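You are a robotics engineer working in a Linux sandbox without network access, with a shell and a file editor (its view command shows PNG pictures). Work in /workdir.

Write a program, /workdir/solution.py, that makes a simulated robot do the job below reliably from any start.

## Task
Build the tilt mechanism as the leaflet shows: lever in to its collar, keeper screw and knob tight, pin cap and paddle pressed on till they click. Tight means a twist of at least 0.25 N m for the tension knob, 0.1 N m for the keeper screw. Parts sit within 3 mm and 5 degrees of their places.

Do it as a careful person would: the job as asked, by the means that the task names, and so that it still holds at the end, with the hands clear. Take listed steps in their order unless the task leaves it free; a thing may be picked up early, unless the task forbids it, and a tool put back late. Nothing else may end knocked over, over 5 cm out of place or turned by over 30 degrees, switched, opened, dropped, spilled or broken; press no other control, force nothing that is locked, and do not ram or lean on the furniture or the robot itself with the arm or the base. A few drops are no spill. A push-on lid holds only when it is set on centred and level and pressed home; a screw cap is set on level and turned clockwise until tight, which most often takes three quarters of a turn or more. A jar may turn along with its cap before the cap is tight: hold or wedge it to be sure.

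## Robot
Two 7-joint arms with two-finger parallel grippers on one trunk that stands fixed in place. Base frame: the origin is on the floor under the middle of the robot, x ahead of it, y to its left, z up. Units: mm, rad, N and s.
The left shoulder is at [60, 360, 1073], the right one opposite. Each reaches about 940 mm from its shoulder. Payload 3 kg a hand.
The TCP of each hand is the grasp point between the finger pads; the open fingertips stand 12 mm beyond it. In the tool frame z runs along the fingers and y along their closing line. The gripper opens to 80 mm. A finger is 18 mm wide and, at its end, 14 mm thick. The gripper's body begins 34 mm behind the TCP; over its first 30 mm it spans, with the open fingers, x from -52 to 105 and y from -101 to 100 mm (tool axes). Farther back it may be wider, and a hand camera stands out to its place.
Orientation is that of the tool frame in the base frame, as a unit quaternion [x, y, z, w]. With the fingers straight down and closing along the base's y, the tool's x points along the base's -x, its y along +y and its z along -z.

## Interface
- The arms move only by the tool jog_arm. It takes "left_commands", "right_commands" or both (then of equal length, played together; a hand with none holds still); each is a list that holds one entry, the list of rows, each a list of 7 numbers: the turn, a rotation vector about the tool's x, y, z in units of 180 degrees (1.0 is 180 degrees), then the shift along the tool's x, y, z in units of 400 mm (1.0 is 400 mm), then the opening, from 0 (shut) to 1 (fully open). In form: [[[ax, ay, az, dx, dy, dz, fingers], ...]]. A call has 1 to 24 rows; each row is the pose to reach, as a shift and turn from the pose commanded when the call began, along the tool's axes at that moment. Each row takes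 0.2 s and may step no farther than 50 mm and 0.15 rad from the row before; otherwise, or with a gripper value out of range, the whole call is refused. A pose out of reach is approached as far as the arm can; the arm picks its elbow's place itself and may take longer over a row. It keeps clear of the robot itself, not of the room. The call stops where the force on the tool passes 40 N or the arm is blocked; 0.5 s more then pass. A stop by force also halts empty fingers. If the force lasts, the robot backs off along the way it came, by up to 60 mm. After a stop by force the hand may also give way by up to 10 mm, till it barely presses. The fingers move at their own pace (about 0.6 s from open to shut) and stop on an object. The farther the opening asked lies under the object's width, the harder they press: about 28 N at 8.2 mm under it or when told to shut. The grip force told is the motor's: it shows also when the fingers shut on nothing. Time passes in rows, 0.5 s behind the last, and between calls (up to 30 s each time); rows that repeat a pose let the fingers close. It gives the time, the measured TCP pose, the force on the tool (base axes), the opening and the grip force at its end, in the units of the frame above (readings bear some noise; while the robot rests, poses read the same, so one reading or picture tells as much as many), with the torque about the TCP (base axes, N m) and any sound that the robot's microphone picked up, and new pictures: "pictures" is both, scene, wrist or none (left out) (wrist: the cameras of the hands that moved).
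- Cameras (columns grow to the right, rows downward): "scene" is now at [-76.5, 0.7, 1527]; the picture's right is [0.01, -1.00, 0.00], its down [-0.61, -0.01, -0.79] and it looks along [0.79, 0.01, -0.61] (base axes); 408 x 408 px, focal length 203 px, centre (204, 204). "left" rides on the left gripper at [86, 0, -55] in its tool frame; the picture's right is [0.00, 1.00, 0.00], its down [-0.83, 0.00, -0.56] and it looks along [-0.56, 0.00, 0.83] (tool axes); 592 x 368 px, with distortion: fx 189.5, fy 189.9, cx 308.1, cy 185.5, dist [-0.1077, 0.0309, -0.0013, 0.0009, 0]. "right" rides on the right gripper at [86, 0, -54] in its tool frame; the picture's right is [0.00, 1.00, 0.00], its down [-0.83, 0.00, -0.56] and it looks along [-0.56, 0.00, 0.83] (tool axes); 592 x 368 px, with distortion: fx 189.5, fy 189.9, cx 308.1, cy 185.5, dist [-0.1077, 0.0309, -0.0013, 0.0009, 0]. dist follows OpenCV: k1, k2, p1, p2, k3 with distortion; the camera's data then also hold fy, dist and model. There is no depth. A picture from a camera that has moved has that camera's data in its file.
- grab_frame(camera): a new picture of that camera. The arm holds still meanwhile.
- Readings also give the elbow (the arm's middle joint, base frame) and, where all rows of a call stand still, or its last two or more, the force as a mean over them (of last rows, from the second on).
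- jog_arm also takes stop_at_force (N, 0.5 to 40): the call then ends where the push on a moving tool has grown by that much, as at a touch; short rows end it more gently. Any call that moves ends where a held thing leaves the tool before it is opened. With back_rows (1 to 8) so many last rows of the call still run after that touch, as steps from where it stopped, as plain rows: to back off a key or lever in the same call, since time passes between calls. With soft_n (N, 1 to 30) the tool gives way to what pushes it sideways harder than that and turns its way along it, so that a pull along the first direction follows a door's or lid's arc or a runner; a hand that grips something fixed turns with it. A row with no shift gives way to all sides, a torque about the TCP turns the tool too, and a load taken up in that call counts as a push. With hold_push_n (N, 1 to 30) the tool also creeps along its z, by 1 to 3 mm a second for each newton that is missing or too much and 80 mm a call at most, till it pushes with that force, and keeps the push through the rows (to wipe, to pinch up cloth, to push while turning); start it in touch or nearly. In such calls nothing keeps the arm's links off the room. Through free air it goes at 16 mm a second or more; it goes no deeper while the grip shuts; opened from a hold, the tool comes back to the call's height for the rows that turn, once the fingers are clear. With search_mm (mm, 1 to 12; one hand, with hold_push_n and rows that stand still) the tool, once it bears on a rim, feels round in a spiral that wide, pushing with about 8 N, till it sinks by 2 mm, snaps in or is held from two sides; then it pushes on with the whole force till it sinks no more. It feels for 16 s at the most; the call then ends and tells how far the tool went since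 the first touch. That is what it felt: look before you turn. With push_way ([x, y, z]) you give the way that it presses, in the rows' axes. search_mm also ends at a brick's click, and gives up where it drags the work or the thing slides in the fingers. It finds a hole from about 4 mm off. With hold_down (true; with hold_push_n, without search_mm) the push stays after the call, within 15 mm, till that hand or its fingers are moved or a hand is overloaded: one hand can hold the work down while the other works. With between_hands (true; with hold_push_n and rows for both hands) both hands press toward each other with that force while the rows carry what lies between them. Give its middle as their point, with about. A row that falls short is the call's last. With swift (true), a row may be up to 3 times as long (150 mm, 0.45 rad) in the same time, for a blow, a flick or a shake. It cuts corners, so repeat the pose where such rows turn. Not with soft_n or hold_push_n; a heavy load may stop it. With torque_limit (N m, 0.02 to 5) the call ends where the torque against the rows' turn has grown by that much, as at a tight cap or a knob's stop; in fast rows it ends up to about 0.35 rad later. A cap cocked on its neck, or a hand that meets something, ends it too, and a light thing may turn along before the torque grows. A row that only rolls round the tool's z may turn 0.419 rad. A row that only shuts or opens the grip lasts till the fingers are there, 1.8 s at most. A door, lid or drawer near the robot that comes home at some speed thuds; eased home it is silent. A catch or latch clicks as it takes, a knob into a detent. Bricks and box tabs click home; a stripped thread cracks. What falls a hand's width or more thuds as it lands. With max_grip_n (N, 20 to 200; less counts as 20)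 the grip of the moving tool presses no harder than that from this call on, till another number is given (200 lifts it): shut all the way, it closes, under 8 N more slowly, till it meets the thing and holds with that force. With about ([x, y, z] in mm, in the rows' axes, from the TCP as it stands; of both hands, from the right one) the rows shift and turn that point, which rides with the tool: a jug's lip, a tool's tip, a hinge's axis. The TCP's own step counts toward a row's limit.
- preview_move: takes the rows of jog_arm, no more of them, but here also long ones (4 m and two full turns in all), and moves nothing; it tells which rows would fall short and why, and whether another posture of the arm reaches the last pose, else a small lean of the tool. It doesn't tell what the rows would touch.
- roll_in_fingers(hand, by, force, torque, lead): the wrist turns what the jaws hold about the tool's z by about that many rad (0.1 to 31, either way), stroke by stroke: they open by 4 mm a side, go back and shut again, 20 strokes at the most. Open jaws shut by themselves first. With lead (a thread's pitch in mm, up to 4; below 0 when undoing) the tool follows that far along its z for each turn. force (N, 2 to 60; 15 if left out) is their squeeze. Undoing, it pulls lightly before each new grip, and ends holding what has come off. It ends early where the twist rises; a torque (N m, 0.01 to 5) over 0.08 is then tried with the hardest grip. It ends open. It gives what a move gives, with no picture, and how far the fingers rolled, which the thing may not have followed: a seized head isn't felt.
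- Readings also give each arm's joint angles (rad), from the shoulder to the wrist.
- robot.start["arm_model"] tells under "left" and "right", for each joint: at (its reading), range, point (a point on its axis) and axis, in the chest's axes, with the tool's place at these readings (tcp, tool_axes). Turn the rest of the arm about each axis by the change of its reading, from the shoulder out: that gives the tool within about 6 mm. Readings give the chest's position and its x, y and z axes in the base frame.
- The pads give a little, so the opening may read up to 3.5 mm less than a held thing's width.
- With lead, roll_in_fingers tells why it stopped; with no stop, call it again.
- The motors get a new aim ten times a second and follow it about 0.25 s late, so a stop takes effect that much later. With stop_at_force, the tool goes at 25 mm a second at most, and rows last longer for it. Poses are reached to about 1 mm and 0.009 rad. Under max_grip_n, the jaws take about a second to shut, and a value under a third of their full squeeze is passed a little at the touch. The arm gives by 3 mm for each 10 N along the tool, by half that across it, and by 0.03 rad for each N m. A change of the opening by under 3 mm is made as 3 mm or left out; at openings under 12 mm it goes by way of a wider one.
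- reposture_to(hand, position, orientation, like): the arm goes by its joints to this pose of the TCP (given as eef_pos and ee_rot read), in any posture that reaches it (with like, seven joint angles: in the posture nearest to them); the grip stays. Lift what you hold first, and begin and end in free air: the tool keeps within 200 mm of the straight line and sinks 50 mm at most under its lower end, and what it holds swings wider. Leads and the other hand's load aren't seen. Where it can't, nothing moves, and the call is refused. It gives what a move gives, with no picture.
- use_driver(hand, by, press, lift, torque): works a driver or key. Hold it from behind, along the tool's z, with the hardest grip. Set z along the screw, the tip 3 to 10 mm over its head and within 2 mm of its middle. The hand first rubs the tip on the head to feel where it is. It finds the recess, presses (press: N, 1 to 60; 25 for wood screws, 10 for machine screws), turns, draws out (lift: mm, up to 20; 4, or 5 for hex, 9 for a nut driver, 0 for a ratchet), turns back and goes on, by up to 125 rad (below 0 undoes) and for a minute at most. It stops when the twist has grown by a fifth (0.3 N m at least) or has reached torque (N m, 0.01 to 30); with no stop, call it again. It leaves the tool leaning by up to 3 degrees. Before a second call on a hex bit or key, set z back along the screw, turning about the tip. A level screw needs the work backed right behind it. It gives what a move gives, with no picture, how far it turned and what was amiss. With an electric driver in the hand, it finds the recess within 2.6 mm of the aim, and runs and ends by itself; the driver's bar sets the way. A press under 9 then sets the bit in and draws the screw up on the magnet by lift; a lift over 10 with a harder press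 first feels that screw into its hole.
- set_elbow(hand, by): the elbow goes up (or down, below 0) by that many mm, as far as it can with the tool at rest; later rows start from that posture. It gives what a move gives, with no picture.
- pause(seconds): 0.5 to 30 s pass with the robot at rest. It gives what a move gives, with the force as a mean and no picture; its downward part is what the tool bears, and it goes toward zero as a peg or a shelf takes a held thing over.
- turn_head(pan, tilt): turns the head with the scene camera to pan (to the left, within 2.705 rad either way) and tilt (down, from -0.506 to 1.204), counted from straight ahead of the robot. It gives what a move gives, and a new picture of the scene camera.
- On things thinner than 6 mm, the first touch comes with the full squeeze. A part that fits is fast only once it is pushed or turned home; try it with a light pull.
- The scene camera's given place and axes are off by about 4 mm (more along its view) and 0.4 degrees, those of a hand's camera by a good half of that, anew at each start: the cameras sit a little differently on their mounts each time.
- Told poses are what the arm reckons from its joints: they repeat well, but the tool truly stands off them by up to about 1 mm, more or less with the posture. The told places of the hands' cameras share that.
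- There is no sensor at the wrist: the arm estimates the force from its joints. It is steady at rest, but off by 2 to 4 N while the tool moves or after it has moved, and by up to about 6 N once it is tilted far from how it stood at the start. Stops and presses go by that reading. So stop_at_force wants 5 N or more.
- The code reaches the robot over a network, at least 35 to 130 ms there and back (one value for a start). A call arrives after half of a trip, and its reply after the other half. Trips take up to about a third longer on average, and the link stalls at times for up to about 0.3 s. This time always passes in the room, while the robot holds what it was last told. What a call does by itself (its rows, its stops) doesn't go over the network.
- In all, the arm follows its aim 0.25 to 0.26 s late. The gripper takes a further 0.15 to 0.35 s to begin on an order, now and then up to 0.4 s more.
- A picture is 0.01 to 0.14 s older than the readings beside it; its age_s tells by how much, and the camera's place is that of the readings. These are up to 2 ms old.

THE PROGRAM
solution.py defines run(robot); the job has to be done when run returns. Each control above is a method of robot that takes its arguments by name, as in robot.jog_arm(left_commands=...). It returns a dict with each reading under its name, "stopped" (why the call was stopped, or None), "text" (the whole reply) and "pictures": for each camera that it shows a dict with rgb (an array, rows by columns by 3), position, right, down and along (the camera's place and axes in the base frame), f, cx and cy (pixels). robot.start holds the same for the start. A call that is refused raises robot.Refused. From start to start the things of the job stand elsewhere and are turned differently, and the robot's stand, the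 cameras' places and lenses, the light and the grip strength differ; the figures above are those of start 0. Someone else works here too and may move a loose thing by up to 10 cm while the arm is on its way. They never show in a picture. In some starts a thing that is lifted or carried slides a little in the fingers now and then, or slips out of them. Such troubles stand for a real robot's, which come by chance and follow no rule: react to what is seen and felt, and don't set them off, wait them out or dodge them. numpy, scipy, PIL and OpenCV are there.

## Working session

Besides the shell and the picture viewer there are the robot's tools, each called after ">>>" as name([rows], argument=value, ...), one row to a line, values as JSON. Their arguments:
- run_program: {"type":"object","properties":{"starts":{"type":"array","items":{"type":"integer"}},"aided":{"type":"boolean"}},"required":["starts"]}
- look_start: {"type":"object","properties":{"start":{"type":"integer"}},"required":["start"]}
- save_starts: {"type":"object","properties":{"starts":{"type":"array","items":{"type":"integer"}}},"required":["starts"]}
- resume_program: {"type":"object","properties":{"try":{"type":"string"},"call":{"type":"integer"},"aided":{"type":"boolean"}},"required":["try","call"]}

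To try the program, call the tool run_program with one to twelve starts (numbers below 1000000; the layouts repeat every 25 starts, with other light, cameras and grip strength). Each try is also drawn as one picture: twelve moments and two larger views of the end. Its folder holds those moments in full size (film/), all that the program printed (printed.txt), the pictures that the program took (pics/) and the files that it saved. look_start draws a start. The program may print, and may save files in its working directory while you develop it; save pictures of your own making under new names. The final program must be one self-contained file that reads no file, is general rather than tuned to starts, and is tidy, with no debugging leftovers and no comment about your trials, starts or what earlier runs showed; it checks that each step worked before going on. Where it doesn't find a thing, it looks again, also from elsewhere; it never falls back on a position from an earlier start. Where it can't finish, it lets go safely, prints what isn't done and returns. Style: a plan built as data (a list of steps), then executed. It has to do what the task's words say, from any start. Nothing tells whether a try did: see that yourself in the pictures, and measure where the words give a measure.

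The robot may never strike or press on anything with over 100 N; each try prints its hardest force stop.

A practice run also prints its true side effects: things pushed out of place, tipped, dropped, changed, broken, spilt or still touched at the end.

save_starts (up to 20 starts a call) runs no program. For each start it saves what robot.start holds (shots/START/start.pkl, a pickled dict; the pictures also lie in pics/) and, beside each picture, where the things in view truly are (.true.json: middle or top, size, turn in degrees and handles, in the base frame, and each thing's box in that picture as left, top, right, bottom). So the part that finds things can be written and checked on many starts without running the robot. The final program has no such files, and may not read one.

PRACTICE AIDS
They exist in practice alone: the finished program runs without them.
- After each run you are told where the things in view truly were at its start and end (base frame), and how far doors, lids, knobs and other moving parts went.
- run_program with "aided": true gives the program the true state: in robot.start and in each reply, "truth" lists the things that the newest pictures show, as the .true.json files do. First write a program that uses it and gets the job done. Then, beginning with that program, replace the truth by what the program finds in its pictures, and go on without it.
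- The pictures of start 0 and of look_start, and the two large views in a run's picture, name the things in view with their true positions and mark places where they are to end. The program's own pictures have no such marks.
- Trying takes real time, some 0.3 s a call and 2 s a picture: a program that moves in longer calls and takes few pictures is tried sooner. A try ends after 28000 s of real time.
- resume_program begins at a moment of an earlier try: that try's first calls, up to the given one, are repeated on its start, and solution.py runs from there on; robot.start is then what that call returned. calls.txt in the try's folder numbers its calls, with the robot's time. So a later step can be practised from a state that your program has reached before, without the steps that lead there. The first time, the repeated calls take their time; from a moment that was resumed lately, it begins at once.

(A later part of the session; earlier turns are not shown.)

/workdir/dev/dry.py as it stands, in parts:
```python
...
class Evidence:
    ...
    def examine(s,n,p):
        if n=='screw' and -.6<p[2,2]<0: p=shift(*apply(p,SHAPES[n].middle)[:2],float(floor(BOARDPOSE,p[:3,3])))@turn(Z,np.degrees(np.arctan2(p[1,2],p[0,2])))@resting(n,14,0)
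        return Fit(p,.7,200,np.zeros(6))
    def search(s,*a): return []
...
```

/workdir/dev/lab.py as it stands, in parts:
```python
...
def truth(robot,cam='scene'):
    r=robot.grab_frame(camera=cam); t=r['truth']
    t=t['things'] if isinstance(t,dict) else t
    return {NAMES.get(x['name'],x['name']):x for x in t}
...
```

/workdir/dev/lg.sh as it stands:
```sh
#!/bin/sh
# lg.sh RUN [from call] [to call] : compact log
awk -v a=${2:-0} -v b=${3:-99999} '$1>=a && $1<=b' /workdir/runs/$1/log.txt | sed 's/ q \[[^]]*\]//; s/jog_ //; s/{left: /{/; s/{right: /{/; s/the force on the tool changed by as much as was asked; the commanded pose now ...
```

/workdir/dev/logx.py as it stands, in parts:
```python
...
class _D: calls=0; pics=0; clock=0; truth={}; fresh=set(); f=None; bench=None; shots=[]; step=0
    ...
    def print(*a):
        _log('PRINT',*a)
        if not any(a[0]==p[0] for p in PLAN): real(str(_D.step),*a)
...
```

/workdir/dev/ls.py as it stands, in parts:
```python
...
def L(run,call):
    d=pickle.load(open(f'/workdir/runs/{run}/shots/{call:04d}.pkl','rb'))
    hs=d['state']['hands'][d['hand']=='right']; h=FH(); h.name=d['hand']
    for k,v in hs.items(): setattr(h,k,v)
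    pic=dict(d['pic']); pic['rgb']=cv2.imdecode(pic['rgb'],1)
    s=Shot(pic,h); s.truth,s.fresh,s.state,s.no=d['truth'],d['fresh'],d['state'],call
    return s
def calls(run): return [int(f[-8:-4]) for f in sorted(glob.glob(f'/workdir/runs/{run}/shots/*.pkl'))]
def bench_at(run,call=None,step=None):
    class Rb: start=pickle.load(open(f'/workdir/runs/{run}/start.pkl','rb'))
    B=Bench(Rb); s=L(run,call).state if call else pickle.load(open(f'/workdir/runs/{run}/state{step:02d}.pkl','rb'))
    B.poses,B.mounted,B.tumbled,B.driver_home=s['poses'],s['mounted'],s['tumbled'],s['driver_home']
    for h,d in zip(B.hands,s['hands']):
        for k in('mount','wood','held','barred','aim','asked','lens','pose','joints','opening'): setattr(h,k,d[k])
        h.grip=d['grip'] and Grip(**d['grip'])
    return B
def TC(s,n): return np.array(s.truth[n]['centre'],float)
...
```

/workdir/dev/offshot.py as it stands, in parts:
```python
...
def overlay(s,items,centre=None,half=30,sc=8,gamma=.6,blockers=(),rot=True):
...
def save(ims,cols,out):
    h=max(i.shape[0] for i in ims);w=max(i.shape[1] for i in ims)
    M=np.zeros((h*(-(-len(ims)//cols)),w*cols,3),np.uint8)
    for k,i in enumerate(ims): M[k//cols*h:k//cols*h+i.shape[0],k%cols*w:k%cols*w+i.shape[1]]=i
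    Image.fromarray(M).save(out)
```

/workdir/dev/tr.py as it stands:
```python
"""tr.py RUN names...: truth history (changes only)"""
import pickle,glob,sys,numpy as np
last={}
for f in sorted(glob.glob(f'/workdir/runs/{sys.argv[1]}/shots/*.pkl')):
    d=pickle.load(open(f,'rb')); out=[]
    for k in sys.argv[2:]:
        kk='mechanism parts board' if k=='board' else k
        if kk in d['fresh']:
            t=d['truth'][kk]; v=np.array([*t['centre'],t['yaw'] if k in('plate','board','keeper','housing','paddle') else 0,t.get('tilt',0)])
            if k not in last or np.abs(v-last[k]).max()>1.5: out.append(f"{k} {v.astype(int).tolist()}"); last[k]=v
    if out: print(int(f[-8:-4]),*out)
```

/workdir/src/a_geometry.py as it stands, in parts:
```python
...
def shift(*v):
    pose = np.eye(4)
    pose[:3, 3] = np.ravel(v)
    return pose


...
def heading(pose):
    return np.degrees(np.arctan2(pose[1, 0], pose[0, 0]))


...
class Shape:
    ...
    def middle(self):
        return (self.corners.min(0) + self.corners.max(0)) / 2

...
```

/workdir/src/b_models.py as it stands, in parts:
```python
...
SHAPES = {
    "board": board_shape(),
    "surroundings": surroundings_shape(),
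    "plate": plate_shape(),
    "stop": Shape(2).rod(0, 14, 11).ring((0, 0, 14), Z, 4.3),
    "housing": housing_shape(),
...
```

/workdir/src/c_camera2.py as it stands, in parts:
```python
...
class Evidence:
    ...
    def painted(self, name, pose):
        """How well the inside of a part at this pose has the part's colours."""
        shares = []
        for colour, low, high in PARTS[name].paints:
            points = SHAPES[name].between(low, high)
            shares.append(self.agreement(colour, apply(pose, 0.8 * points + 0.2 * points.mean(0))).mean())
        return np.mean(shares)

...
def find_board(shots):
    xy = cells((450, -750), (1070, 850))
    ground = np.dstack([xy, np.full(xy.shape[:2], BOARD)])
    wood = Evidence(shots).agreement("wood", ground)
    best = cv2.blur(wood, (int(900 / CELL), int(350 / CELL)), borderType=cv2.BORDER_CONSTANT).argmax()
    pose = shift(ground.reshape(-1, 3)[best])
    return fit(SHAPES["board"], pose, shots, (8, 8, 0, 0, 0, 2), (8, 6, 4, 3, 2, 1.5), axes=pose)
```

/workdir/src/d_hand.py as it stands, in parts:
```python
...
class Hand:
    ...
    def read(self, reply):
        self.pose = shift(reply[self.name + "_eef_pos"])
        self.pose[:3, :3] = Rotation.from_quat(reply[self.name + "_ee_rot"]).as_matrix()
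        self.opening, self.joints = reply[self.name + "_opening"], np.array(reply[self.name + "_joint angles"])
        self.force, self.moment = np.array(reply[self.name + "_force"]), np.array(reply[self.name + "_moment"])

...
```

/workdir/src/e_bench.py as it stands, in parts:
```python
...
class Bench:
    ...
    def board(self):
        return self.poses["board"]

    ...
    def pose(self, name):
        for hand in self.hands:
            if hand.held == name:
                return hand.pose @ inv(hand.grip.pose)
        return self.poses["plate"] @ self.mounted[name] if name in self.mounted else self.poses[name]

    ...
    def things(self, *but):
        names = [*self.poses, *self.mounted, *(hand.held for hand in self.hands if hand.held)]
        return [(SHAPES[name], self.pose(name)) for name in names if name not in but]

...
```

```bash
cd /workdir && grep -n "STEP\|TROUBLE" runs/028_start11/log.txt | cut -c1-200 | tail -30; cat dev/base.py; cat dev/offshot.py
```

```text
2:   0    0.0 ==== STEP 0 survey cpu 0
41:  20   19.7 ==== STEP 1 bring_plate cpu 12
162: 105  198.3 ==== STEP 2 calibrate_cameras cpu 37
186: 123  234.9 ==== STEP 3 mount stop cpu 39
224: 149  280.6 ==== STEP 4 mount housing cpu 40
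258: 171  322.3 ==== STEP 5 mount pin cpu 42
298: 198  376.1 ==== STEP 6 press_on cap cpu 43
357: 244  478.1 ==== STEP 7 mount spring cpu 45
441: 310  592.5 TROUBLE the spring is not to be found mount>bring>fetch>locate
532: 379  711.0 TROUBLE the spring is not to be found mount>bring>fetch>locate
594: 422  784.0 TROUBLE the spring is no longer where it was mount>bring>fetch>pick>pick
614: 434  804.6 TROUBLE the spring is no longer where it was mount>bring>fetch>pick>pick
635: 447  828.9 TROUBLE the spring is no longer where it was mount>bring>fetch>pick>pick
637: 447  828.9 ==== STEP -1 recover cpu 75
638: 447  828.9 ==== STEP 18 withdraw cpu 75
"""offline helpers: exec(open('dev/base.py').read())"""
import glob,json,pickle,os,re,time,sys
exec(''.join(open(f).read() for f in sorted(glob.glob('/workdir/src/*.py'))))
np.set_printoptions(precision=1,suppress=True,linewidth=170)
NAMES={'mechanism plate':'plate','rubber stop':'stop','rocker housing':'housing','pivot pin':'pin','tension spring':'spring','spring sleeve':'sleeve','spring washer':'washer','height lever':'lever','lever keeper':'keeper','short gas lift':'gas lift','pin cap':'cap','tension knob':'knob','height paddle':'paddle','cross screwdriver':'screwdriver','keeper screw':'screw'}
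def offtruth(st):
    t={}
    for f in glob.glob(f'/workdir/shots/{st}/pics/*.true.json'):
        for x in json.load(open(f))['things']: t[NAMES.get(x['name'],x['name'])]=x
    for f in glob.glob(f'/workdir/runs/026_start{st}/survey.pkl'):
        for d in pickle.load(open(f,'rb')):
            for x in d['truth'] or []: t[NAMES.get(x['name'],x['name'])]=x
    return t
def world(st,seed=0):
    t=offtruth(st); rng=np.random.default_rng(st+100*seed)
    board=shift(t['pin']['centre'][0]+134,t['pin']['centre'][1]-321,749)
    W={'board':board,'surroundings':board}
    for n,x in t.items():
        if n not in PARTS: continue
        c=np.array(x['centre'],float); fl=shift(c[0],c[1],float(floor(board,c)))
        if PARTS[n].cradle is not None: W[n]=board@PARTS[n].cradle
        elif n in('plate','housing'): W[n]=fl@turn(Z,x['yaw']+90)
        elif n=='keeper': W[n]=fl@turn(Z,x['yaw']-90)
        elif n=='paddle': W[n]=fl@turn(Z,x['yaw']-180)@resting(n,*LYING)
        elif n=='screw': W[n]=fl@turn(Z,rng.uniform(0,360))@resting(n,*(INVERTED if x['tilt']>150 else (14,0)))
        elif x['tilt']>5:
            out=unit([beyond(board,c+a)-beyond(board,c) for a in np.eye(3)])
            W[n]=shift(c)@turn(np.cross(Z,out),x['tilt'])@shift(-SHAPES[n].middle)
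        else: W[n]=fl
    W['screwdriver']=board@shift(76,-250,0)@turn(Z,90)@resting('screwdriver',2.3,0)
    W.setdefault('screw',board@shift(38,-440,0)@turn(Z,rng.uniform(0,360))@resting("screw",14,0))
    W.setdefault('washer',board@PARTS['washer'].cradle)
    return W
def sethand(h,p):
    h.pose=h.aim=p; h.joints=h.arm.strain([p])[1][0]
def offbench(st,on=(),seed=0):
    class Rb: start=pickle.load(open(f'/workdir/shots/{st}/start.pkl','rb'))
    B=Bench(Rb); B.poses=world(st,seed)
    if on: B.poses['plate']=B.board@WORK
    for n in on:
        if n!='plate': del B.poses[n]; B.mounted[n]=SEATS[n]
    for h in B.hands: sethand(h,parked(h))
    return B
def why(B,h,tool,op,*but):
    c,q=h.arm.strain([tool]); sh=h.shape(op)
    print('strain',c,q.round(2).tolist(),'wrist',h.arm.links(q)[0][-1],'floor %.1f'%B.headroom(sh,tool),
          {n:round(g,1) for n in [*B.poses,*B.mounted] if n not in but and (g:=gap(sh,tool,apply(B.pose(n),SHAPES[n].cloud)))<15})
"""load saved pictures as Shots: exec after off.py"""
from PIL import Image, ImageDraw
class FakeHand:
    shapes={}
    shape=Hand.shape
def loadshot(path,mount=None,opening=80):
    path=path.replace('.png','').replace('.json','')
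    d=json.load(open(path+'.json')); d['rgb']=np.array(Image.open(path+'.png').convert('RGB'))
    h=FakeHand(); h.mount=np.zeros(6) if mount is None else mount; h.opening=opening
    c=shift(d['position']); c[:3,:3]=Rotation.from_matrix(np.column_stack([d['right'],d['down'],d['along']])).as_matrix()
    lens=shift(86,0,-54.5); lens[:3,:3]=Rotation.from_matrix(np.array([[0,1,0],[-.829,0,-.559],[-.559,0,.829]]).T).as_matrix()
    h.pose=c@inv(lens)
    return Shot(d,h)
def overlay(s,items,centre=None,half=30,sc=8,gamma=.6,blockers=(),rot=True):
    if centre is None: x0=y0=0; H,W=s.rgb.shape[:2]
    else:
        c=s.project(np.array([centre],float))[0]; x0,y0=int(c[0])-half,int(c[1])-half; H=W=2*half
    M=np.array([[sc,0,-(x0-.5)*sc-.5],[0,sc,-(y0-.5)*sc-.5]],float)
    im=cv2.warpAffine((255*(s.rgb/255)**gamma).astype(np.uint8),M,(int(W*sc),int(H*sc)),flags=cv2.INTER_CUBIC)
    for k,(sh,p) in enumerate(items):
        _,px,_=s.outline(sh,p,blockers)
        for q in px@M[:,:2].T+M[:,2]: cv2.circle(im,(int(round(q[0])),int(round(q[1]))),1 if sc>3 else 0,[(0,255,0),(255,0,255),(0,255,255),(255,255,0)][k%4],-1)
    return im[::-1,::-1].copy() if rot else im
def save(ims,cols,out):
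    h=max(i.shape[0] for i in ims);w=max(i.shape[1] for i in ims)
    M=np.zeros((h*(-(-len(ims)//cols)),w*cols,3),np.uint8)
    for k,i in enumerate(ims): M[k//cols*h:k//cols*h+i.shape[0],k%cols*w:k%cols*w+i.shape[1]]=i
    Image.fromarray(M).save(out)
```

```bash
cd /workdir && sh dev/lg.sh 028_start11 244 447 | grep -v "LOOK" | grep "EXAM\|SEARCH\|CONFIRM\|FIT\|TROUBLE\|PICK" | cut -c1-200 | head -60; python3 dev/tr.py 028_start11 spring board plate | head
```

```text
 244 478.1 FIT fit_plate plate shots [244] sup 0.64 n 643 moved [0.1,0.8,-1.0] turned [0,0,-0.1] err[-0.1,0,-0.9] dyaw -0.4 tilt 0
 244 478.1 FIT check_seat cap shots [244] sup 0.81 n 67 moved [-0.5,-1.8,-0.1] turned [0.3,0,0.2] err[-0.5,-0.8,1.0] tilt 90
 248 489.3 FIT fit_plate plate shots [248] sup 0.49 n 729 moved [1.2,0.4,-1.4] turned [0,0,0.2] err[1.1,0.3,-1.3] dyaw -0.3 tilt 0
 254 498.0 EXAM spring sup 0.05 n 211 err[31.0,148.7,-0.4] tilt 0
 254 498.0 SEARCH spring 0.10 err[33.0,172.5,-3.5] tilt 0 | 0.05 err[31.3,148.5,-0.4] tilt 0 cpu 0.1
 254 498.0 CONFIRM spring False z 
 259 505.3 SEARCH spring 0.11 err[38.1,167.0,-0.4] tilt 0 cpu 0.2
 263 510.5 SEARCH spring 0.15 err[31.1,147.1,-0.4] tilt 0 | 0.12 err[21.3,170.2,-0.4] tilt 0 cpu 0.1
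 267 517.8 SEARCH spring 0.06 err[28.6,146.2,-0.4] tilt 0 cpu 0.2
 272 528.3 SEARCH spring 0.10 err[-263.5,302.9,-9.4] tilt 0 | 0.05 err[-260.4,117.8,-9.4] tilt 0 | 0.03 err[-259.0,155.6,-9.4] tilt 0 cpu 0.2
 276 534.0 SEARCH spring 0.10 err[-258.5,82.4,-9.4] tilt 0 | 0.09 err[-260.5,125.6,-9.4] tilt 0 | 0.08 err[-258.4,60.4,-9.4] tilt 0 cpu 0.2
 280 540.7 SEARCH spring 0.04 err[124.0,-135.6,2.9] tilt 0 | 0.00 err[84.6,-125.7,-0.3] tilt 0 cpu 0.2
 284 546.7 SEARCH spring 0.05 err[-260.4,-72.0,-9.4] tilt 0 | 0.05 err[-260.5,-50.2,-9.4] tilt 0 | 0.03 err[-255.5,-125.7,-9.4] tilt 0 cpu 0.2
 289 554.6 SEARCH spring 0.02 err[-77.9,-474.4,-0.4] tilt 0 | 0.01 err[9.8,-484.7,-0.4] tilt 0 cpu 0.2
 293 561.2 SEARCH spring 0.07 err[-257.7,-230.8,-9.4] tilt 0 | 0.06 err[-255.7,-306.2,-9.4] tilt 0 | 0.05 err[-257.6,-326.6,-9.4] tilt 0 cpu 0.2
 298 573.0 SEARCH spring 0.03 err[-95.8,-537.3,-0.4] tilt 0 | 0.02 err[-92.4,-598.6,-0.4] tilt 0 cpu 0.2
 302 578.8 SEARCH spring 0.08 err[-256.1,-553.5,-9.4] tilt 0 | 0.04 err[-254.7,-412.1,-9.3] tilt 0 | 0.04 err[-255.2,-522.1,-9.4] tilt 0 cpu 0.1
 306 585.1 SEARCH spring 0.03 err[-90,-584.6,-0.4] tilt 0 | 0.01 err[42.0,-723.1,-0.2] tilt 0 cpu 0.2
 310 592.5 SEARCH spring 0.02 err[-241.6,-620.8,-9.4] tilt 0 | 0.01 err[-247.7,-706.6,-9.4] tilt 0 cpu 0.1
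310 592.5 TROUBLE the spring is not to be found bring>fetch>locate
 313 599.3 FIT fit_plate plate shots [313] sup 0.48 n 735 moved [-0.2,-0.3,-1.4] turned [0,0,0.0] err[0.9,0,-1.3] dyaw -0.3 tilt 0
 317 605.6 SEARCH spring 0.24 err[28.2,148.7,-0.4] tilt 0 | 0.18 err[56.1,177.4,-3.0] tilt 0 cpu 0.3
 323 617.0 EXAM spring sup 0.05 n 211 err[31.3,148.4,-0.4] tilt 0
 323 617.0 SEARCH spring 0.13 err[17.2,160.2,-3.1] tilt 0 | 0.12 err[44.8,180.1,2.5] tilt 0 | 0.06 err[34.5,147.6,-0.4] tilt 0 cpu 0.4
 323 617.0 CONFIRM spring False z 
 328 625.2 SEARCH spring 0.14 err[26.2,149.0,-0.5] tilt 0 cpu 0.3
 332 630.8 SEARCH spring 0.10 err[-263.1,229.5,-12.0] tilt 0 | 0.06 err[-261.4,122.6,-12.0] tilt 0 | 0.05 err[-262.1,148.8,-9.4] tilt 0 cpu 0.3
 336 638.3 SEARCH spring 0.08 err[28.9,143.2,-2.9] tilt 0 cpu 0.3
 340 643.9 SEARCH spring 0.23 err[-245.2,58.9,-13.3] tilt 0 | 0.14 err[-247.4,123.8,-10.6] tilt 0 | 0.07 err[-255.9,-7.6,-9.4] tilt 0 cpu 0.4
 345 651.4 EXAM spring sup 0.06 n 127 err[-252.0,58.2,-6.0] tilt 0
 345 651.4 SEARCH spring 0.15 err[-257.6,86.1,-13.7] tilt 0 | 0.04 err[-258.6,31.2,-12.0] tilt 0 | 0.03 err[-260.3,59.2,-9.5] tilt 0 cpu 0.3
 345 651.4 CONFIRM spring False z 
 349 659.9 SEARCH spring 0.05 err[123.7,-143.0,2.6] tilt 0 | 0.01 err[105.0,-130.8,-4.3] tilt 0 cpu 0.4
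 353 666.1 SEARCH spring 0.05 err[-261.4,-61.4,-9.4] tilt 0 | 0.03 err[-255.6,-125.0,-9.4] tilt 0 cpu 0.3
 358 674.1 SEARCH spring 0.03 err[-83.7,-473.8,-3.0] tilt 0 | 0.00 err[9.1,-482.3,-0.4] tilt 0 cpu 0.3
 362 680.6 SEARCH spring 0.13 err[-260,-312.0,-12.0] tilt 0 | 0.07 err[-257.5,-234.6,-9.4] tilt 0 | 0.04 err[-256.0,-261.3,-9.4] tilt 0 cpu 0.3
 367 692.6 SEARCH spring 0.04 err[-95.9,-536.6,-0.4] tilt 0 | 0.02 err[-95.1,-595.9,-0.4] tilt 0 cpu 0.3
 371 698.4 SEARCH spring 0.06 err[-247.6,-421.1,-11.5] tilt 0 | 0.05 err[-245.8,-461.7,-12.0] tilt 0 | 0.04 err[-255.1,-522.4,-9.3] tilt 0 cpu 0.4
 375 704.9 SEARCH spring 0.08 err[53.7,-723.7,-10.7] tilt 0 | 0.02 err[-94.0,-592.1,-0.4] tilt 0 cpu 0.3
 379 711.0 SEARCH spring 0.04 err[-241.2,-602.6,-12.0] tilt 0 | 0.01 err[-248.4,-717.1,-12.0] tilt 0 | 0.01 err[-247.7,-644.3,-9.4] tilt 0 cpu 0.3
379 711.0 TROUBLE the spring is not to be found bring>fetch>locate
 382 717.3 FIT fit_plate plate shots [382] sup 0.51 n 729 moved [-0.2,0,-1.4] turned [0,0,0.0] err[0.7,0,-1.3] dyaw -0.3 tilt 0
 386 724.7 SEARCH spring 0.24 err[17.1,162.9,0.2] tilt 0 | 0.09 err[57.8,189.1,0.6] tilt 0 cpu 0.3
 393 737.7 EXAM spring sup 0.05 n 143 err[17.9,168.1,6.6] tilt 0
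 393 737.7 SEARCH spring 0.19 err[22.1,185.5,-2.3] tilt 0 | 0.16 err[21.3,150.8,-3.0] tilt 0 cpu 0.3
 393 737.7 CONFIRM spring False z 
 397 742.3 SEARCH spring 0.15 err[30.7,146.7,-0.4] tilt 0 | 0.12 err[21.0,169.6,-0.4] tilt 0 cpu 0.3
 401 748.1 SEARCH spring 0.40 err[-259.8,300.8,-12.0] tilt 0 | 0.10 err[-257.2,258.8,-9.4] tilt 0 cpu 0.3
 406 756.4 EXAM spring sup 0.18 n 177 err[-260.3,299.3,-12.0] tilt 0
 406 756.4 SEARCH spring 0.17 err[-260.4,299.3,-12.0] tilt 0 cpu 0.2
 406 756.4 CONFIRM spring False z 
 410 764.9 SEARCH spring 0.08 err[29.5,143.3,-3.0] tilt 0 cpu 0.3
 414 771.3 SEARCH spring 0.28 err[-254.4,60.4,-7.1] tilt 0 | 0.17 err[-253.6,124.5,-8.5] tilt 0 | 0.13 err[-257.5,27.2,-9.4] tilt 0 cpu 0.4
 419 778.1 EXAM spring sup 0.14 n 181 err[-255.4,59.7,-7.4] tilt 0
 419 778.1 SEARCH spring 0.35 err[-261.9,85.7,-7.6] tilt 0 | 0.05 err[-259.9,60.2,-9.4] tilt 0 cpu 0.3
 419 778.1 CONFIRM spring True err[-261.9,85.7,-7.6] tilt 0 z [-0.92,0,-0.39]
 419 778.1 PICK spring left grip 8 cost 8.9 to [566.4,524.2,756.0]
 422 784.0 FIT pick spring shots [422] sup 0.05 n 89 moved [0.9,0.6,0.0] turned [0,0,0.1] err[-261.0,86.3,-7.6] tilt 0
422 784.0 TROUBLE the spring is no longer where it was fetch>pick>pick
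 425 789.9 FIT fit_plate plate shots [425] sup 0.48 n 729 moved [0.1,-0.2,-1.6] turned [0,0,0.0] err[0.8,-0.2,-1.5] dyaw -0.2 tilt 0
1 spring [818, 260, 769, 0, 0] board [760, 0, 757, -90, 0] plate [855, 19, 790, 176, 0]
65 spring [785, 262, 769, 0, 0] plate [795, 24, 790, 178, 0]
67 board [734, 0, 757, -88, 0]
98 plate [689, 55, 810, -100, 0]
105 plate [690, 54, 790, -100, 0]
```

```bash
cd /workdir && sh dev/lg.sh 028_start6 0 20 | grep "SEARCH screw "; sh dev/lg.sh 028_start6 486 622 | grep "EXAM\|SEARCH\|CONFIRM\|FIT\|TROUBLE\|PICK\|LOOK" | cut -c1-170 | head -60; python3 dev/tr.py 028_start6 screw board | head
```

```text
 20 17.6 SEARCH screw 0.27 err[0.2,-1.3,2.1] tilt 76 | 0.23 err[-35.5,-181.9,0.2] tilt 76 | 0.22 err[-34.7,403.5,0.2] tilt 76 cpu 1.6
486 1081.9 r LOOK check_seat>views>view
 486 1081.9 FIT fit_plate plate shots [479,486] sup 0.43 n 973 moved [0.2,0,-1.4] turned [0,0,-0.1] err[1.0,0.4,-0.5] dyaw -0.5 tilt 0
 486 1081.9 FIT check_seat keeper shots [479,486] sup 0.47 n 334 moved [3.0,0,-1.1] turned [1.7,3.7,-0.1] err[0.1,0.6,-0.3] dyaw -0.4 tilt 5
489 1088.1 r LOOK confirm>views>view
492 1093.1 r LOOK confirm>views>view
 492 1093.1 EXAM screw sup 0.23 n 153 err[1.1,-1.4,7.8] tilt 76
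 492 1093.1 SEARCH screw 0.19 err[3.7,2.1,-1.3] tilt 76 | 0.06 err[-29.2,-17.5,3.8] tilt 76 | 0.01 err[-25.3,24.0,3.8] tilt 76 cpu 0.7
 492 1093.1 CONFIRM screw False z 
494 1095.5 r LOOK fetch>locate>view
496 1099.0 r LOOK fetch>locate>view
 496 1099.0 SEARCH screw 0.39 err[1.3,-2.9,4.1] tilt 76 | 0.17 err[-36.6,-32.2,0.1] tilt 76 | 0.12 err[-35.7,-54.6,0.2] tilt 76 cpu 0.7
500 1104.8 r LOOK confirm>views>view
503 1109.6 r LOOK confirm>views>view
 503 1109.6 EXAM screw sup 0.13 n 147 err[0.4,-2.5,7.1] tilt 76
 503 1109.6 SEARCH screw 0.19 err[1.1,-5.2,0.5] tilt 76 | 0.01 err[-27.6,-5.3,3.8] tilt 76 | 0.01 err[-27.4,23.9,3.8] tilt 76 cpu 0.8
 503 1109.6 CONFIRM screw False z 
505 1114.9 r LOOK fetch>locate>view
507 1118.0 r LOOK fetch>locate>view
 507 1118.0 SEARCH screw 0.28 err[-4.3,-3.3,3.8] tilt 76 | 0.11 err[-35.3,-0.8,0.2] tilt 76 | 0.09 err[-32.3,-36.2,3.8] tilt 76 cpu 0.6
510 1124.0 r LOOK confirm>views>view
512 1127.3 r LOOK confirm>views>view
 512 1127.3 EXAM screw sup 0.09 n 131 err[-4.3,-3.0,3.8] tilt 76
 512 1127.3 SEARCH screw 0.23 err[6.9,-1.8,0.5] tilt 76 | 0.05 err[6.3,-30.3,3.0] tilt 76 | 0.02 err[-30.5,19.9,3.8] tilt 76 cpu 0.7
 512 1127.3 CONFIRM screw False z 
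514 1133.8 r LOOK fetch>locate>view
516 1137.5 r LOOK fetch>locate>view
 516 1137.5 SEARCH screw 0.33 err[-0.9,1.0,0.3] tilt 76 | 0.22 err[-34.7,-236.7,0.2] tilt 76 | 0.17 err[-34.5,-2.6,3.8] tilt 76 cpu 0.5
519 1142.8 r LOOK confirm>views>view
522 1147.6 r LOOK confirm>views>view
 522 1147.6 EXAM screw sup 0.22 n 149 err[-0.9,1.0,0.2] tilt 76
 522 1147.6 SEARCH screw 0.19 err[3.7,5.6,6.1] tilt 76 | 0.02 err[-28.1,-19.0,3.8] tilt 76 | 0.02 err[-29.2,24.3,3.7] tilt 76 cpu 0.7
 522 1147.6 CONFIRM screw False z 
525 1154.1 r LOOK confirm>views>view
527 1157.2 r LOOK confirm>views>view
 527 1157.2 EXAM screw sup 0.06 n 148 err[-35.7,-237.3,0.2] tilt 76
 527 1157.2 SEARCH screw 0.11 err[-38.3,-226.0,0.2] tilt 76 | 0.00 err[-14.3,-251.4,3.8] tilt 76 cpu 0.4
 527 1157.2 CONFIRM screw False z 
529 1162.4 r LOOK fetch>locate>view
531 1165.5 r LOOK fetch>locate>view
 531 1165.5 SEARCH screw 0.12 err[-35.9,255.6,3.8] tilt 76 | 0.11 err[-32.6,318.5,3.8] tilt 76 | 0.10 err[3.4,315.0,3.1] tilt 76 cpu 0.5
532 1169.0 TROUBLE the right hand did not get through: out of reach view>travel>follow
534 1172.4 r LOOK sight_plate>views>view
 534 1172.4 FIT fit_plate plate shots [534] sup 0.51 n 621 moved [-1.2,-0.1,-1.4] turned [0,0,0.0] err[-0.2,0.3,-0.6] dyaw -0.5 tilt 0
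536 1176.6 r LOOK fetch>locate>view
538 1179.7 r LOOK fetch>locate>view
 538 1179.7 SEARCH screw 0.19 err[257.4,47.6,9.2] tilt 76 | 0.19 err[307.6,-125.6,11.6] tilt 76 | 0.18 err[281.7,-125.4,10.9] tilt 76 cpu 0.7
540 1182.9 r LOOK fetch>locate>view
542 1185.8 r LOOK fetch>locate>view
 542 1185.8 SEARCH screw 0.18 err[131.7,2.9,12.8] tilt 76 | 0.14 err[219.2,-123.1,4.3] tilt 76 | 0.12 err[159.7,-123.1,7.0] tilt 76 cpu 0.9
544 1189.0 r LOOK fetch>locate>view
546 1193.1 r LOOK fetch>locate>view
 546 1193.1 SEARCH screw 0.34 err[0.1,-1.9,-0.0] tilt 76 | 0.15 err[-34.6,-129.7,3.8] tilt 76 | 0.14 err[-34.5,-86.8,3.8] tilt 76 cpu 0.6
549 1198.5 r LOOK confirm>views>view
552 1203.5 r LOOK confirm>views>view
 552 1203.5 EXAM screw sup 0.23 n 153 err[1.8,-2.0,-0.8] tilt 76
 552 1203.5 SEARCH screw 0.17 err[-0.6,1.0,0.0] tilt 76 | 0.07 err[5.3,-28.2,3.2] tilt 76 | 0.01 err[-28.1,-10.4,3.8] tilt 76 cpu 0.6
 552 1203.5 CONFIRM screw False z 
554 1207.5 r LOOK fetch>locate>view
556 1210.6 r LOOK fetch>locate>view
 556 1210.6 SEARCH screw 0.09 err[132.7,70.8,12.8] tilt 76 STALE | 0.03 err[259.4,35.4,12.8] tilt 76 STALE | 0.02 err[258.0,-0.2,12.8] tilt 76 STALE cpu 0.5
1 screw [577, -279, 744, 0, 76] board [760, 50, 757, -90, 0]
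```

```bash
cd /workdir && export OMP_NUM_THREADS=1 && sh dev/lg.sh 028_start11 20 123 | grep "SEARCH\|CONFIRM\|STEP\|FIT" | cut -c1-190 | head -40; cat > /tmp/a.py <<'E'
exec(open('dev/ls.py').read())
ims=[]
for c in (251,254,257,259):
    try: s=L('028_start11',c)
    except Exception as e: print(c,e); continue
    ims.append(overlay(s,[],sc=1.5,gamma=.8))
save(ims,2,'tmp/v.png')
print([c for c in calls('028_start11') if 245<c<265])
E
python3 /tmp/a.py
```

```text
 20 19.7 SEARCH plate 0.48 err[1.3,-2.4,-1.2] dyaw -0.4 tilt 0 | 0.15 err[-4.0,-65.9,-0.7] dyaw -0.1 tilt 0 | 0.08 err[-3.4,63.6,0.4] dyaw 176.9 tilt 0 cpu 1.0
 20 19.7 SEARCH gas lift 0.51 err[0.1,-1.7,-0.3] tilt 90 cpu 0.6
 20 19.7 SEARCH housing 0.42 err[0.8,-0.8,1.3] dyaw 0.2 tilt 0 | 0.20 err[-32.7,5.7,0.5] dyaw -0.4 tilt 0 | 0.12 err[36.2,-9.4,0.5] dyaw 0.4 tilt 0 cpu 1.2
 20 19.7 SEARCH screwdriver 0.43 err[-2.8,-2.0,-1.1] tilt 0 | 0.11 err[-64.7,-64.7,-1.0] tilt 0 | 0.10 err[75.7,692.2,-0.9] tilt 0 cpu 1.2
 20 19.7 SEARCH paddle 0.50 err[-0.5,-1.3,-0.2] tilt 90 | 0.27 err[-2.2,-32.8,-0.5] tilt 90 | 0.24 err[15.2,-21.4,-0.4] tilt 90 cpu 0.6
 20 19.7 SEARCH lever 0.54 err[-0.3,-1.3,0.1] tilt 90 cpu 0.3
 20 19.7 SEARCH pin 0.40 err[-0.3,-0.5,0.7] tilt 90 cpu 0.3
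 20 19.7 SEARCH washer 0.49 err[-0.3,0.3,0.9] tilt 0 cpu 0.3
 20 19.7 SEARCH stop 0.77 err[0.7,-1.6,-0.3] tilt 0 cpu 0.5
 20 19.7 SEARCH cap 0.61 err[-1.4,-2.4,0.6] tilt 0 cpu 0.5
 20 19.7 SEARCH keeper 0.57 err[-1.9,-1.7,0.6] dyaw -1.0 tilt 0 | 0.30 err[52.6,671.4,0.3] dyaw -15.0 tilt 0 | 0.13 err[66.4,815.6,0.0] dyaw 88.4 tilt 0 cpu 0.8
 20 19.7 SEARCH sleeve 0.53 err[-0.3,0.5,1.8] tilt 0 | 0.22 err[113.0,-179.3,0.5] tilt 0 | 0.17 err[136.8,-13.6,0.7] tilt 0 cpu 0.7
 20 19.7 SEARCH spring 0.52 err[0.9,0.2,-0.0] tilt 0 | 0.18 err[35.8,148.5,-0.3] tilt 0 cpu 0.6
 20 19.7 SEARCH knob 0.42 err[0,0.5,0.1] tilt 0 cpu 0.8
 20 19.7 SEARCH screw 0.57 err[-0.8,-1.2,-0.7] tilt 75 | 0.24 err[-164.6,54.2,-5.2] tilt 75 | 0.22 err[-162.0,575.2,-5.1] tilt 75 cpu 1.6
 20 19.7 ==== STEP 1 bring_plate cpu 12
 25 40.6 CONFIRM stop True err[1.1,0.1,0.0] tilt 0 z [0,0,1.0]
 28 48.7 FIT pick stop shots [28] sup 0.66 n 73 moved [-0.3,0,-0.0] turned [0,0,-0.0] err[0.8,0.1,-0.0] tilt 0
 35 64.3 FIT check_load stop shots [35] sup 0.33 n 45 moved [1.1,-0.1,0.4] turned [0,0,0.0] err[2.1,-0.6,-0.4] tilt 0
 43 80.1 SEARCH housing 0.27 err[0.3,-1.3,0.9] dyaw 1.3 tilt 0 | 0.12 err[33.1,-6.8,0.3] dyaw 0.2 tilt 0 | 0.07 err[-51.2,-25.3,0.6] dyaw -85.5 tilt 0 cpu 0.4
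 43 80.1 CONFIRM housing True err[0.6,-0.2,0.6] dyaw 0.3 tilt 0 z [0,0,1.0]
 46 90.8 FIT pick housing shots [46] sup 0.42 n 345 moved [-0.1,-0.4,0.0] turned [0,0,-0.0] err[0.5,-0.5,0.6] dyaw 0.3 tilt 0
 53 102.6 FIT check_load housing shots [53] sup 0.40 n 311 moved [1.0,0,1.1] turned [-0.1,0.1,0.1] err[1.0,0,1.0] dyaw 0.4 tilt 0
 84 150.5 SEARCH plate 0.54 err[2.0,-2.3,-1.2] dyaw -0.6 tilt 0 | 0.17 err[-1.1,-65.5,-1.1] dyaw -0.6 tilt 0 | 0.14 err[4.8,62.2,-0.5] dyaw -0.7 tilt 0 cpu 0.8
 84 150.5 SEARCH gas lift 0.45 err[0.3,-1.2,-0.2] tilt 90 cpu 0.4
 84 150.5 SEARCH housing 0.45 err[-0.3,-1.1,1.2] dyaw -0.2 tilt 0 | 0.13 err[-1.9,50.9,0.4] dyaw -179.8 tilt 0 | 0.12 err[0.8,-38.6,0.4] dyaw -0.6 tilt 0 cpu 1.0
 84 150.5 SEARCH screwdriver 0.40 err[-2.5,-1.0,-1.1] tilt 0 | 0.08 err[-53.8,-59.3,-1.0] tilt 0 | 0.08 err[-58.6,686.6,-1.1] tilt 0 cpu 1.1
 84 150.5 SEARCH paddle 0.55 err[-0.4,-1.7,-0.4] tilt 90 | 0.25 err[2.1,-30.3,-0.4] tilt 90 | 0.17 err[82.7,673.1,-0.2] tilt 90 cpu 0.5
 84 150.5 SEARCH lever 0.51 err[-0.3,-1.0,-0.5] tilt 90 cpu 0.3
 84 150.5 SEARCH pin 0.40 err[-0.1,-2.0,0.7] tilt 90 | 0.14 err[-56.0,-238.7,-16.8] tilt 90 | 0.12 err[219.7,131.6,-8.0] tilt 90 cpu 0.6
 84 150.5 SEARCH washer 0.49 err[-0.5,-1.2,0.8] tilt 0 cpu 0.2
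 84 150.5 SEARCH stop 0.64 err[-0.9,-0.6,-0.3] tilt 0 cpu 0.5
 84 150.5 SEARCH cap 0.62 err[-1.0,-2.7,0.6] tilt 0 cpu 0.5
 84 150.5 SEARCH keeper 0.54 err[-0.6,-2.1,0.4] dyaw -1.0 tilt 0 | 0.24 err[37.9,660.4,0.2] dyaw -20.1 tilt 0 | 0.15 err[73.3,814.6,0.0] dyaw -8.0 tilt 0 cpu 0.7
 84 150.5 SEARCH sleeve 0.25 err[114.5,-170.7,0.7] tilt 0 | 0.15 err[144.5,-9.5,0.5] tilt 0 cpu 0.5
 84 150.5 SEARCH spring 0.18 err[30.5,148.0,-0.3] tilt 0 | 0.16 err[23.4,169.6,-0.2] tilt 0 cpu 0.6
 84 150.5 SEARCH knob 0.20 err[-146.1,13.9,-3.4] tilt 0 | 0.14 err[-284.9,-61.5,-8.4] tilt 0 | 0.12 err[-10.9,7.3,2.6] tilt 0 cpu 0.8
 84 150.5 SEARCH screw 0.58 err[-1.9,-2.8,1.0] tilt 76 | 0.22 err[-151.4,371.7,-5.2] tilt 76 | 0.14 err[-158.2,507.5,-8.8] tilt 76 cpu 1.3
 88 167.3 CONFIRM plate True err[0.5,-0.9,0.0] dyaw -0.3 tilt 0 z [0,0,1.0]
 91 172.8 FIT pick plate shots [91] sup 0.35 n 678 moved [0.4,0.7,0.1] turned [0,0,-0.2] err[0.8,-0.2,0.1] dyaw -0.5 tilt 0
[248, 251, 254, 257, 259, 261, 263]
```

```bash
cd /workdir && export OMP_NUM_THREADS=1 && python3 dev/tr.py 028_start11 sleeve knob stop housing spring| head; cat > /tmp/a.py <<'E'
exec(open('dev/ls.py').read())
ims=[]
cs=[c for c in calls('028_start11') if 64<c<76]
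print(cs)
for c in cs[1:5]:
    s=L('028_start11',c)
    ims.append(overlay(s,[],sc=1.4,gamma=.8))
save(ims,2,'tmp/v.png')
E
python3 /tmp/a.py
```

```text
1 sleeve [714, 437, 767, 0, 0] knob [851, 419, 770, 0, 0] stop [703, 32, 756, 0, 0] housing [656, 186, 787, -102, 0] spring [818, 260, 769, 0, 0]
35 stop [649, 520, 767, 0, 0]
41 stop [648, 520, 747, 0, 0]
53 housing [690, 280, 808, -180, 0]
65 sleeve [676, 435, 767, 0, 0] knob [813, 422, 770, 0, 0] housing [656, 277, 787, -178, 0] spring [785, 262, 769, 0, 0]
140 stop [671, 58, 827, 0, 0]
149 stop [670, 58, 777, 0, 0]
163 housing [705, 52, 876, -100, 0]
171 housing [705, 51, 808, -100, 0]
[65, 67, 69, 71, 73, 75]
```

View /workdir/tmp/v.png

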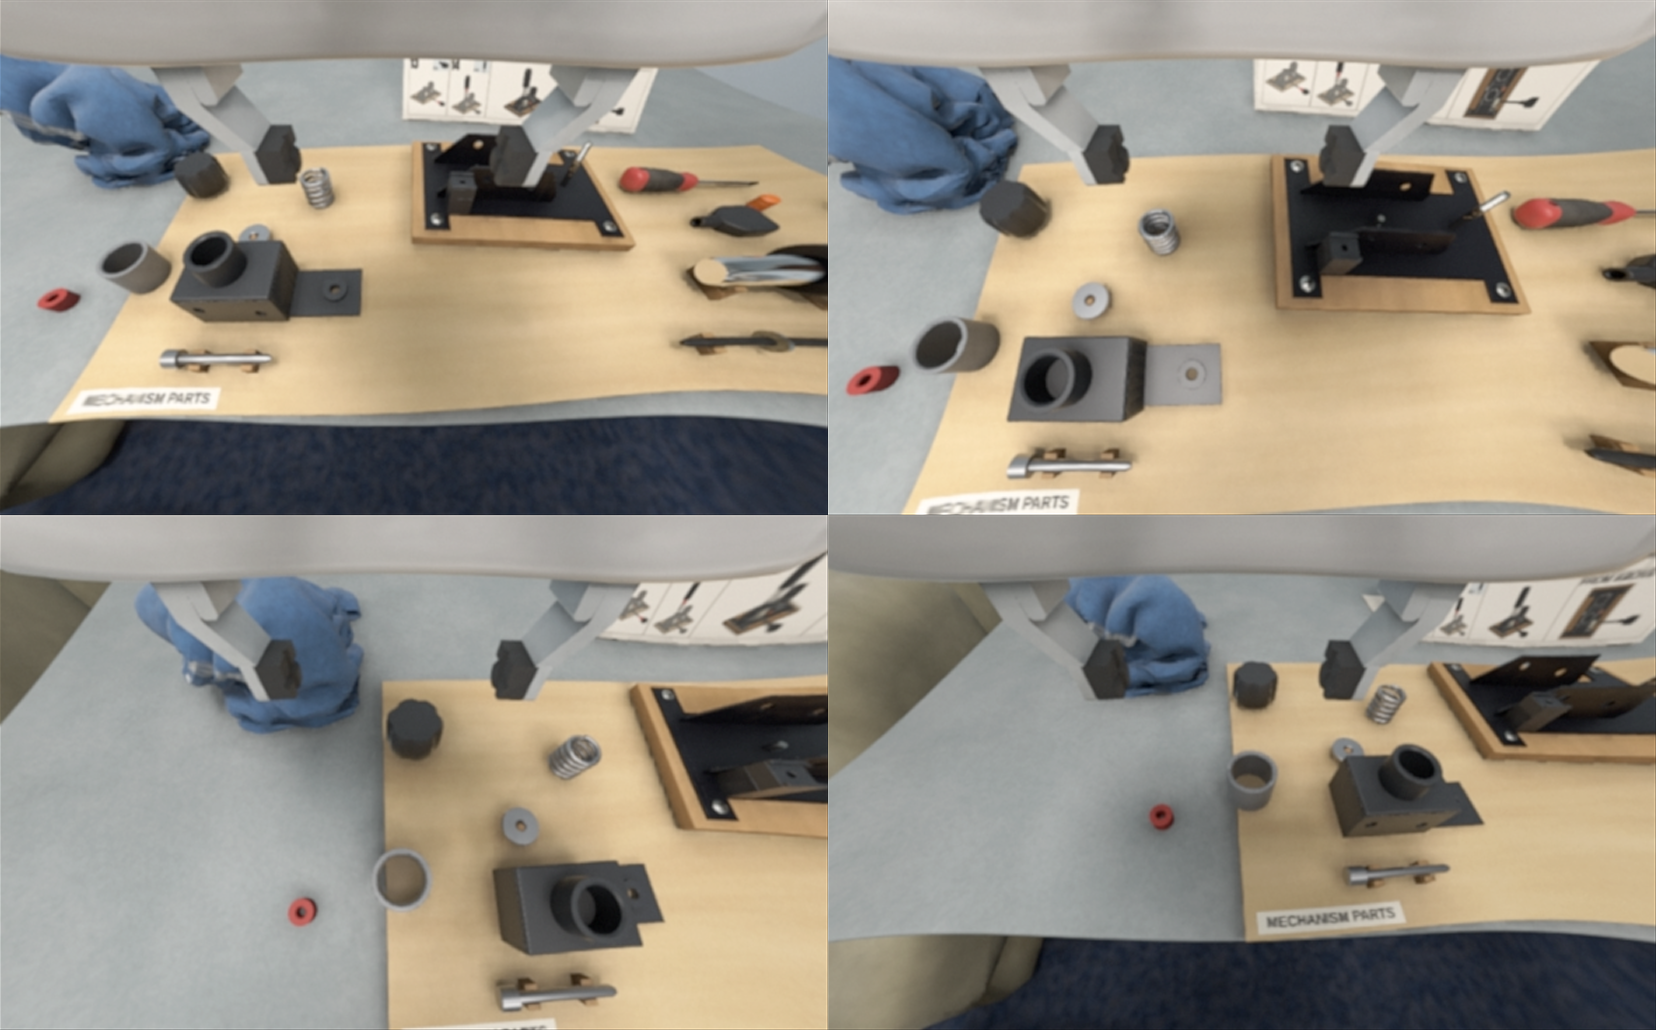

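```bash
cd /workdir && export OMP_NUM_THREADS=1 && cat > /tmp/a.py <<'E'
exec(open('dev/ls.py').read())
cs=[c for c in calls('028_start11') if 64<c<86]
print(cs)
B=bench_at('028_start11',88)
print(B.board, heading(B.board))
shots=[L('028_start11',c) for c in cs]
for s in shots: s.hand.mount=getattr(B,'left' if s.no<75 else 'right').mount; s.hand.wood=getattr(B,'left' if s.no<75 else 'right').wood
print(B.left.mount,B.left.wood,B.right.wood)
f=find_board(shots); print(f.pose[:3,3],heading(f.pose),f.support)
print(shots[1].truth['mechanism parts board'])
ims=[overlay(s,[(SHAPES['board'],f.pose)],sc=1.4,gamma=.8) for s in (shots[2],shots[3],shots[7],shots[8])]
save(ims,2,'tmp/v.png')
E
python3 /tmp/a.py
```

```text
[65, 67, 69, 71, 73, 75, 77, 79, 81, 83]
[[  1.   -0.    0.  734.3]
 [  0.    1.    0.   -0.9]
 [ -0.   -0.    1.  749. ]
 [  0.    0.    0.    1. ]] 1.9078784267969537
[ 0.2  0.8 -5.  -0.1 -0.1 -0.2] [171.6 144.  106.4] [173.8 153.5 116.5]
[734.3  -0.9 749. ] 1.9078784267969537 0.5009379108433858
{'name': 'mechanism parts board', 'centre': [734.0, 0.0, 757.0], 'size': [900.0, 350.0, 34.0], 'yaw': -88.0, 'tilt': 0, 'foot_top_z': [740.0, 774.0]}
```

```bash
cd /workdir && export OMP_NUM_THREADS=1 && grep MOUNT runs/028_start*/log.txt | cut -c1-150; cat > /tmp/a.py <<'E'
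exec(open('dev/ls.py').read())
cs=[c for c in calls('028_start11') if 64<c<86]
B=bench_at('028_start11',88)
shots=[L('028_start11',c) for c in cs]
for s in shots: s.hand.mount=getattr(B,'left' if s.no<75 else 'right').mount; s.hand.wood=getattr(B,'left' if s.no<75 else 'right').wood
for n in B.poses: print(n,B.middle(n))
for n in ('sleeve','spring','knob'): B.poses.pop(n,None)
ev=Evidence(shots,B.board,B.things())
for n in('sleeve','knob','spring'):
    t=TC(shots[3],n); p=shift(t[0],t[1],749)
    f=ev.examine(n,p); print(n,t,f.pose[:3,3],f.support,f.count,ev.painted(n,f.pose))
    for f in ev.search(n,B.board[:3,3],999): print('   ',f.pose[:3,3],round(f.support,2))
E
python3 /tmp/a.py
```

```text
runs/028_start1/log.txt:  10    8.7   MOUNT left [-0.31, 1.84, 0.83, -0.05, -0.11, -0.17] 
runs/028_start1/log.txt:  20   17.4   MOUNT right [1.82, 1.02, -1.18, -0.01, 0.17, 0.3] 
runs/028_start1/log.txt:  48   81.3   MOUNT right [1.87, 1.87, -1.06, 0.19, 0.13, 0.19] err[-0.3, -0.6, 0.1] dyaw -0.1 tilt 0
runs/028_start1/log.txt:  57  101.1   MOUNT left [-0.04, 1.82, 0.61, 0.02, 0.03, -0.08] err[-0.7, 0.5, -1.4] dyaw -0.0 tilt 0
runs/028_start11/log.txt:  10    8.4   MOUNT left [0.59, 0.78, -5.25, -0.1, 0.01, -0.11] 
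runs/028_start11/log.txt:  20   19.7   MOUNT right [0.74, 0.98, -1.43, -0.02, 0.07, 0.01] 
runs/028_start11/log.txt:  74  140.7   MOUNT left [0.18, 0.79, -5.0, -0.07, -0.08, -0.19] 
runs/028_start11/log.txt:  84  150.5   MOUNT right [0.96, 1.02, -1.18, -0.07, 0.02, -0.0] 
runs/028_start11/log.txt: 114  216.9   MOUNT right [0.06, 0.48, -1.77, -0.05, 0.34, -0.1] err[-0.2, -0.7, -1.1] dyaw -0.5 tilt 0
runs/028_start11/log.txt: 123  234.9   MOUNT left [-0.49, 1.0, -4.56, -0.05, 0.21, 0.08] err[1.0, 0.2, -0.9] dyaw -0.2 tilt 0
runs/028_start19/log.txt:  10   10.8   MOUNT left [1.29, 1.26, 0.48, -0.04, 0.0, -0.15] 
runs/028_start19/log.txt:  20   20.1   MOUNT right [-2.78, 1.61, -3.44, -0.11, -0.02, 0.23] 
runs/028_start19/log.txt:  48   87.5   MOUNT right [-2.97, 1.21, -3.42, -0.21, 0.11, 0.27] err[0.3, 0.4, -1.1] dyaw 0.2 tilt 0
runs/028_start19/log.txt:  58  109.2   MOUNT left [1.62, 0.85, 0.07, 0.15, -0.11, -0.12] err[-0.5, -0.1, -0.9] dyaw 0.0 tilt 0
runs/028_start2/log.txt:  10    9.2   MOUNT left [0.44, 1.47, 0.01, -0.04, -0.0, 0.03] 
runs/028_start2/log.txt:  20   17.9   MOUNT right [0.16, -0.02, 0.76, 0.04, -0.02, -0.08] 
runs/028_start2/log.txt:  48   82.4   MOUNT right [0.54, -0.08, 1.22, -0.09, -0.12, -0.15] err[0.9, -0.1, -1.4] dyaw 0.0 tilt 0
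runs/028_start2/log.txt:  57  101.0   MOUNT left [0.67, 1.76, -0.28, 0.32, 0.21, 0.03] err[-0.2, 0.9, -1.2] dyaw 0.1 tilt 0
runs/028_start3/log.txt:  10    8.1   MOUNT left [0.44, -0.56, -1.16, 0.03, -0.02, -0.04] 
runs/028_start3/log.txt:  20   16.6   MOUNT right [1.84, -0.27, 0.11, -0.02, 0.11, 0.1] 
runs/028_start3/log.txt:  50   88.3   MOUNT right [1.08, -0.28, -0.54, 0.11, 0.43, -0.09] err[0.2, -0.5, -1.1] dyaw -0.0 tilt 0
runs/028_start3/log.txt:  59  108.5   MOUNT left [0.11, -0.67, -1.12, -0.09, -0.11, -0.21] err[-0.1, -1.7, -0.6] dyaw -0.3 tilt 0
runs/028_start6/log.txt:  10    8.7   MOUNT left [2.3, -0.01, -0.18, 0.01, 0.04, -0.07] 
runs/028_start6/log.txt:  20   17.6   MOUNT right [-1.78, -1.1, 1.45, 0.04, -0.09, 0.01] 
runs/028_start6/log.txt:  49   83.4   MOUNT right [-1.17, -1.2, 0.52, -0.02, -0.05, -0.03] err[0.6, 0.3, -1.2] dyaw -0.5 tilt 0
runs/028_start6/log.txt:  58  103.9   MOUNT left [3.11, -0.09, -0.27, 0.23, -0.24, -0.01] err[-0.1, -0.4, -0.5] dyaw -0.7 tilt 0
board [649.   20.8 763. ]
surroundings [956.4 241.6 894.5]
gas lift [ 666.3 -243.2  776.8]
housing [655.7 275.9 787.6]
screwdriver [ 815.5 -248.   763. ]
paddle [ 746.6 -249.7  756.7]
lever [ 600.7 -195.   762.5]
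pin [588.9 315.  763.7]
washer [719.5 323.8 758.8]
stop [647.1 519.4 747. ]
cap [ 778.  -318.7  757.4]
keeper [ 757.4 -402.1  769.2]
sleeve [790.5 264.3 767.5]
spring [815.5 410.  768.6]
knob [666.9 435.9 766.6]
screw [ 692.1 -445.8  754. ]
sleeve [676. 435. 767.] [675.  435.5 749.6] 0.5330863198750222 439 0.7719065
    [790.5 264.3 749.2] 0.25
    [781.3 253.5 749. ] 0.19
    [820.5 425.5 749. ] 0.15
    [816.1 420.4 749. ] 0.13
    [804.9 419.7 749. ] 0.11
knob [813. 422. 770.] [811.5 421.4 749. ] 0.36793501154128033 280 0.9527037
    [811.3 421.4 749. ] 0.37
    [758.2 105.4 748.9] 0.13
    [796.2 423.5 749. ] 0.11
    [755.4 -63.4 749. ] 0.08
    [760. -40. 749.] 0.05
spring [785. 262. 769.] [784.9 261.3 749.4] 0.5196486967111096 422 0.93181837
    [784.9 261.3 749.4] 0.52
    [785.  261.3 749.4] 0.52
    [815.5 410.  749.1] 0.18
    [808.1 412.3 749.1] 0.15
    [825.4 430.8 749. ] 0.12
```

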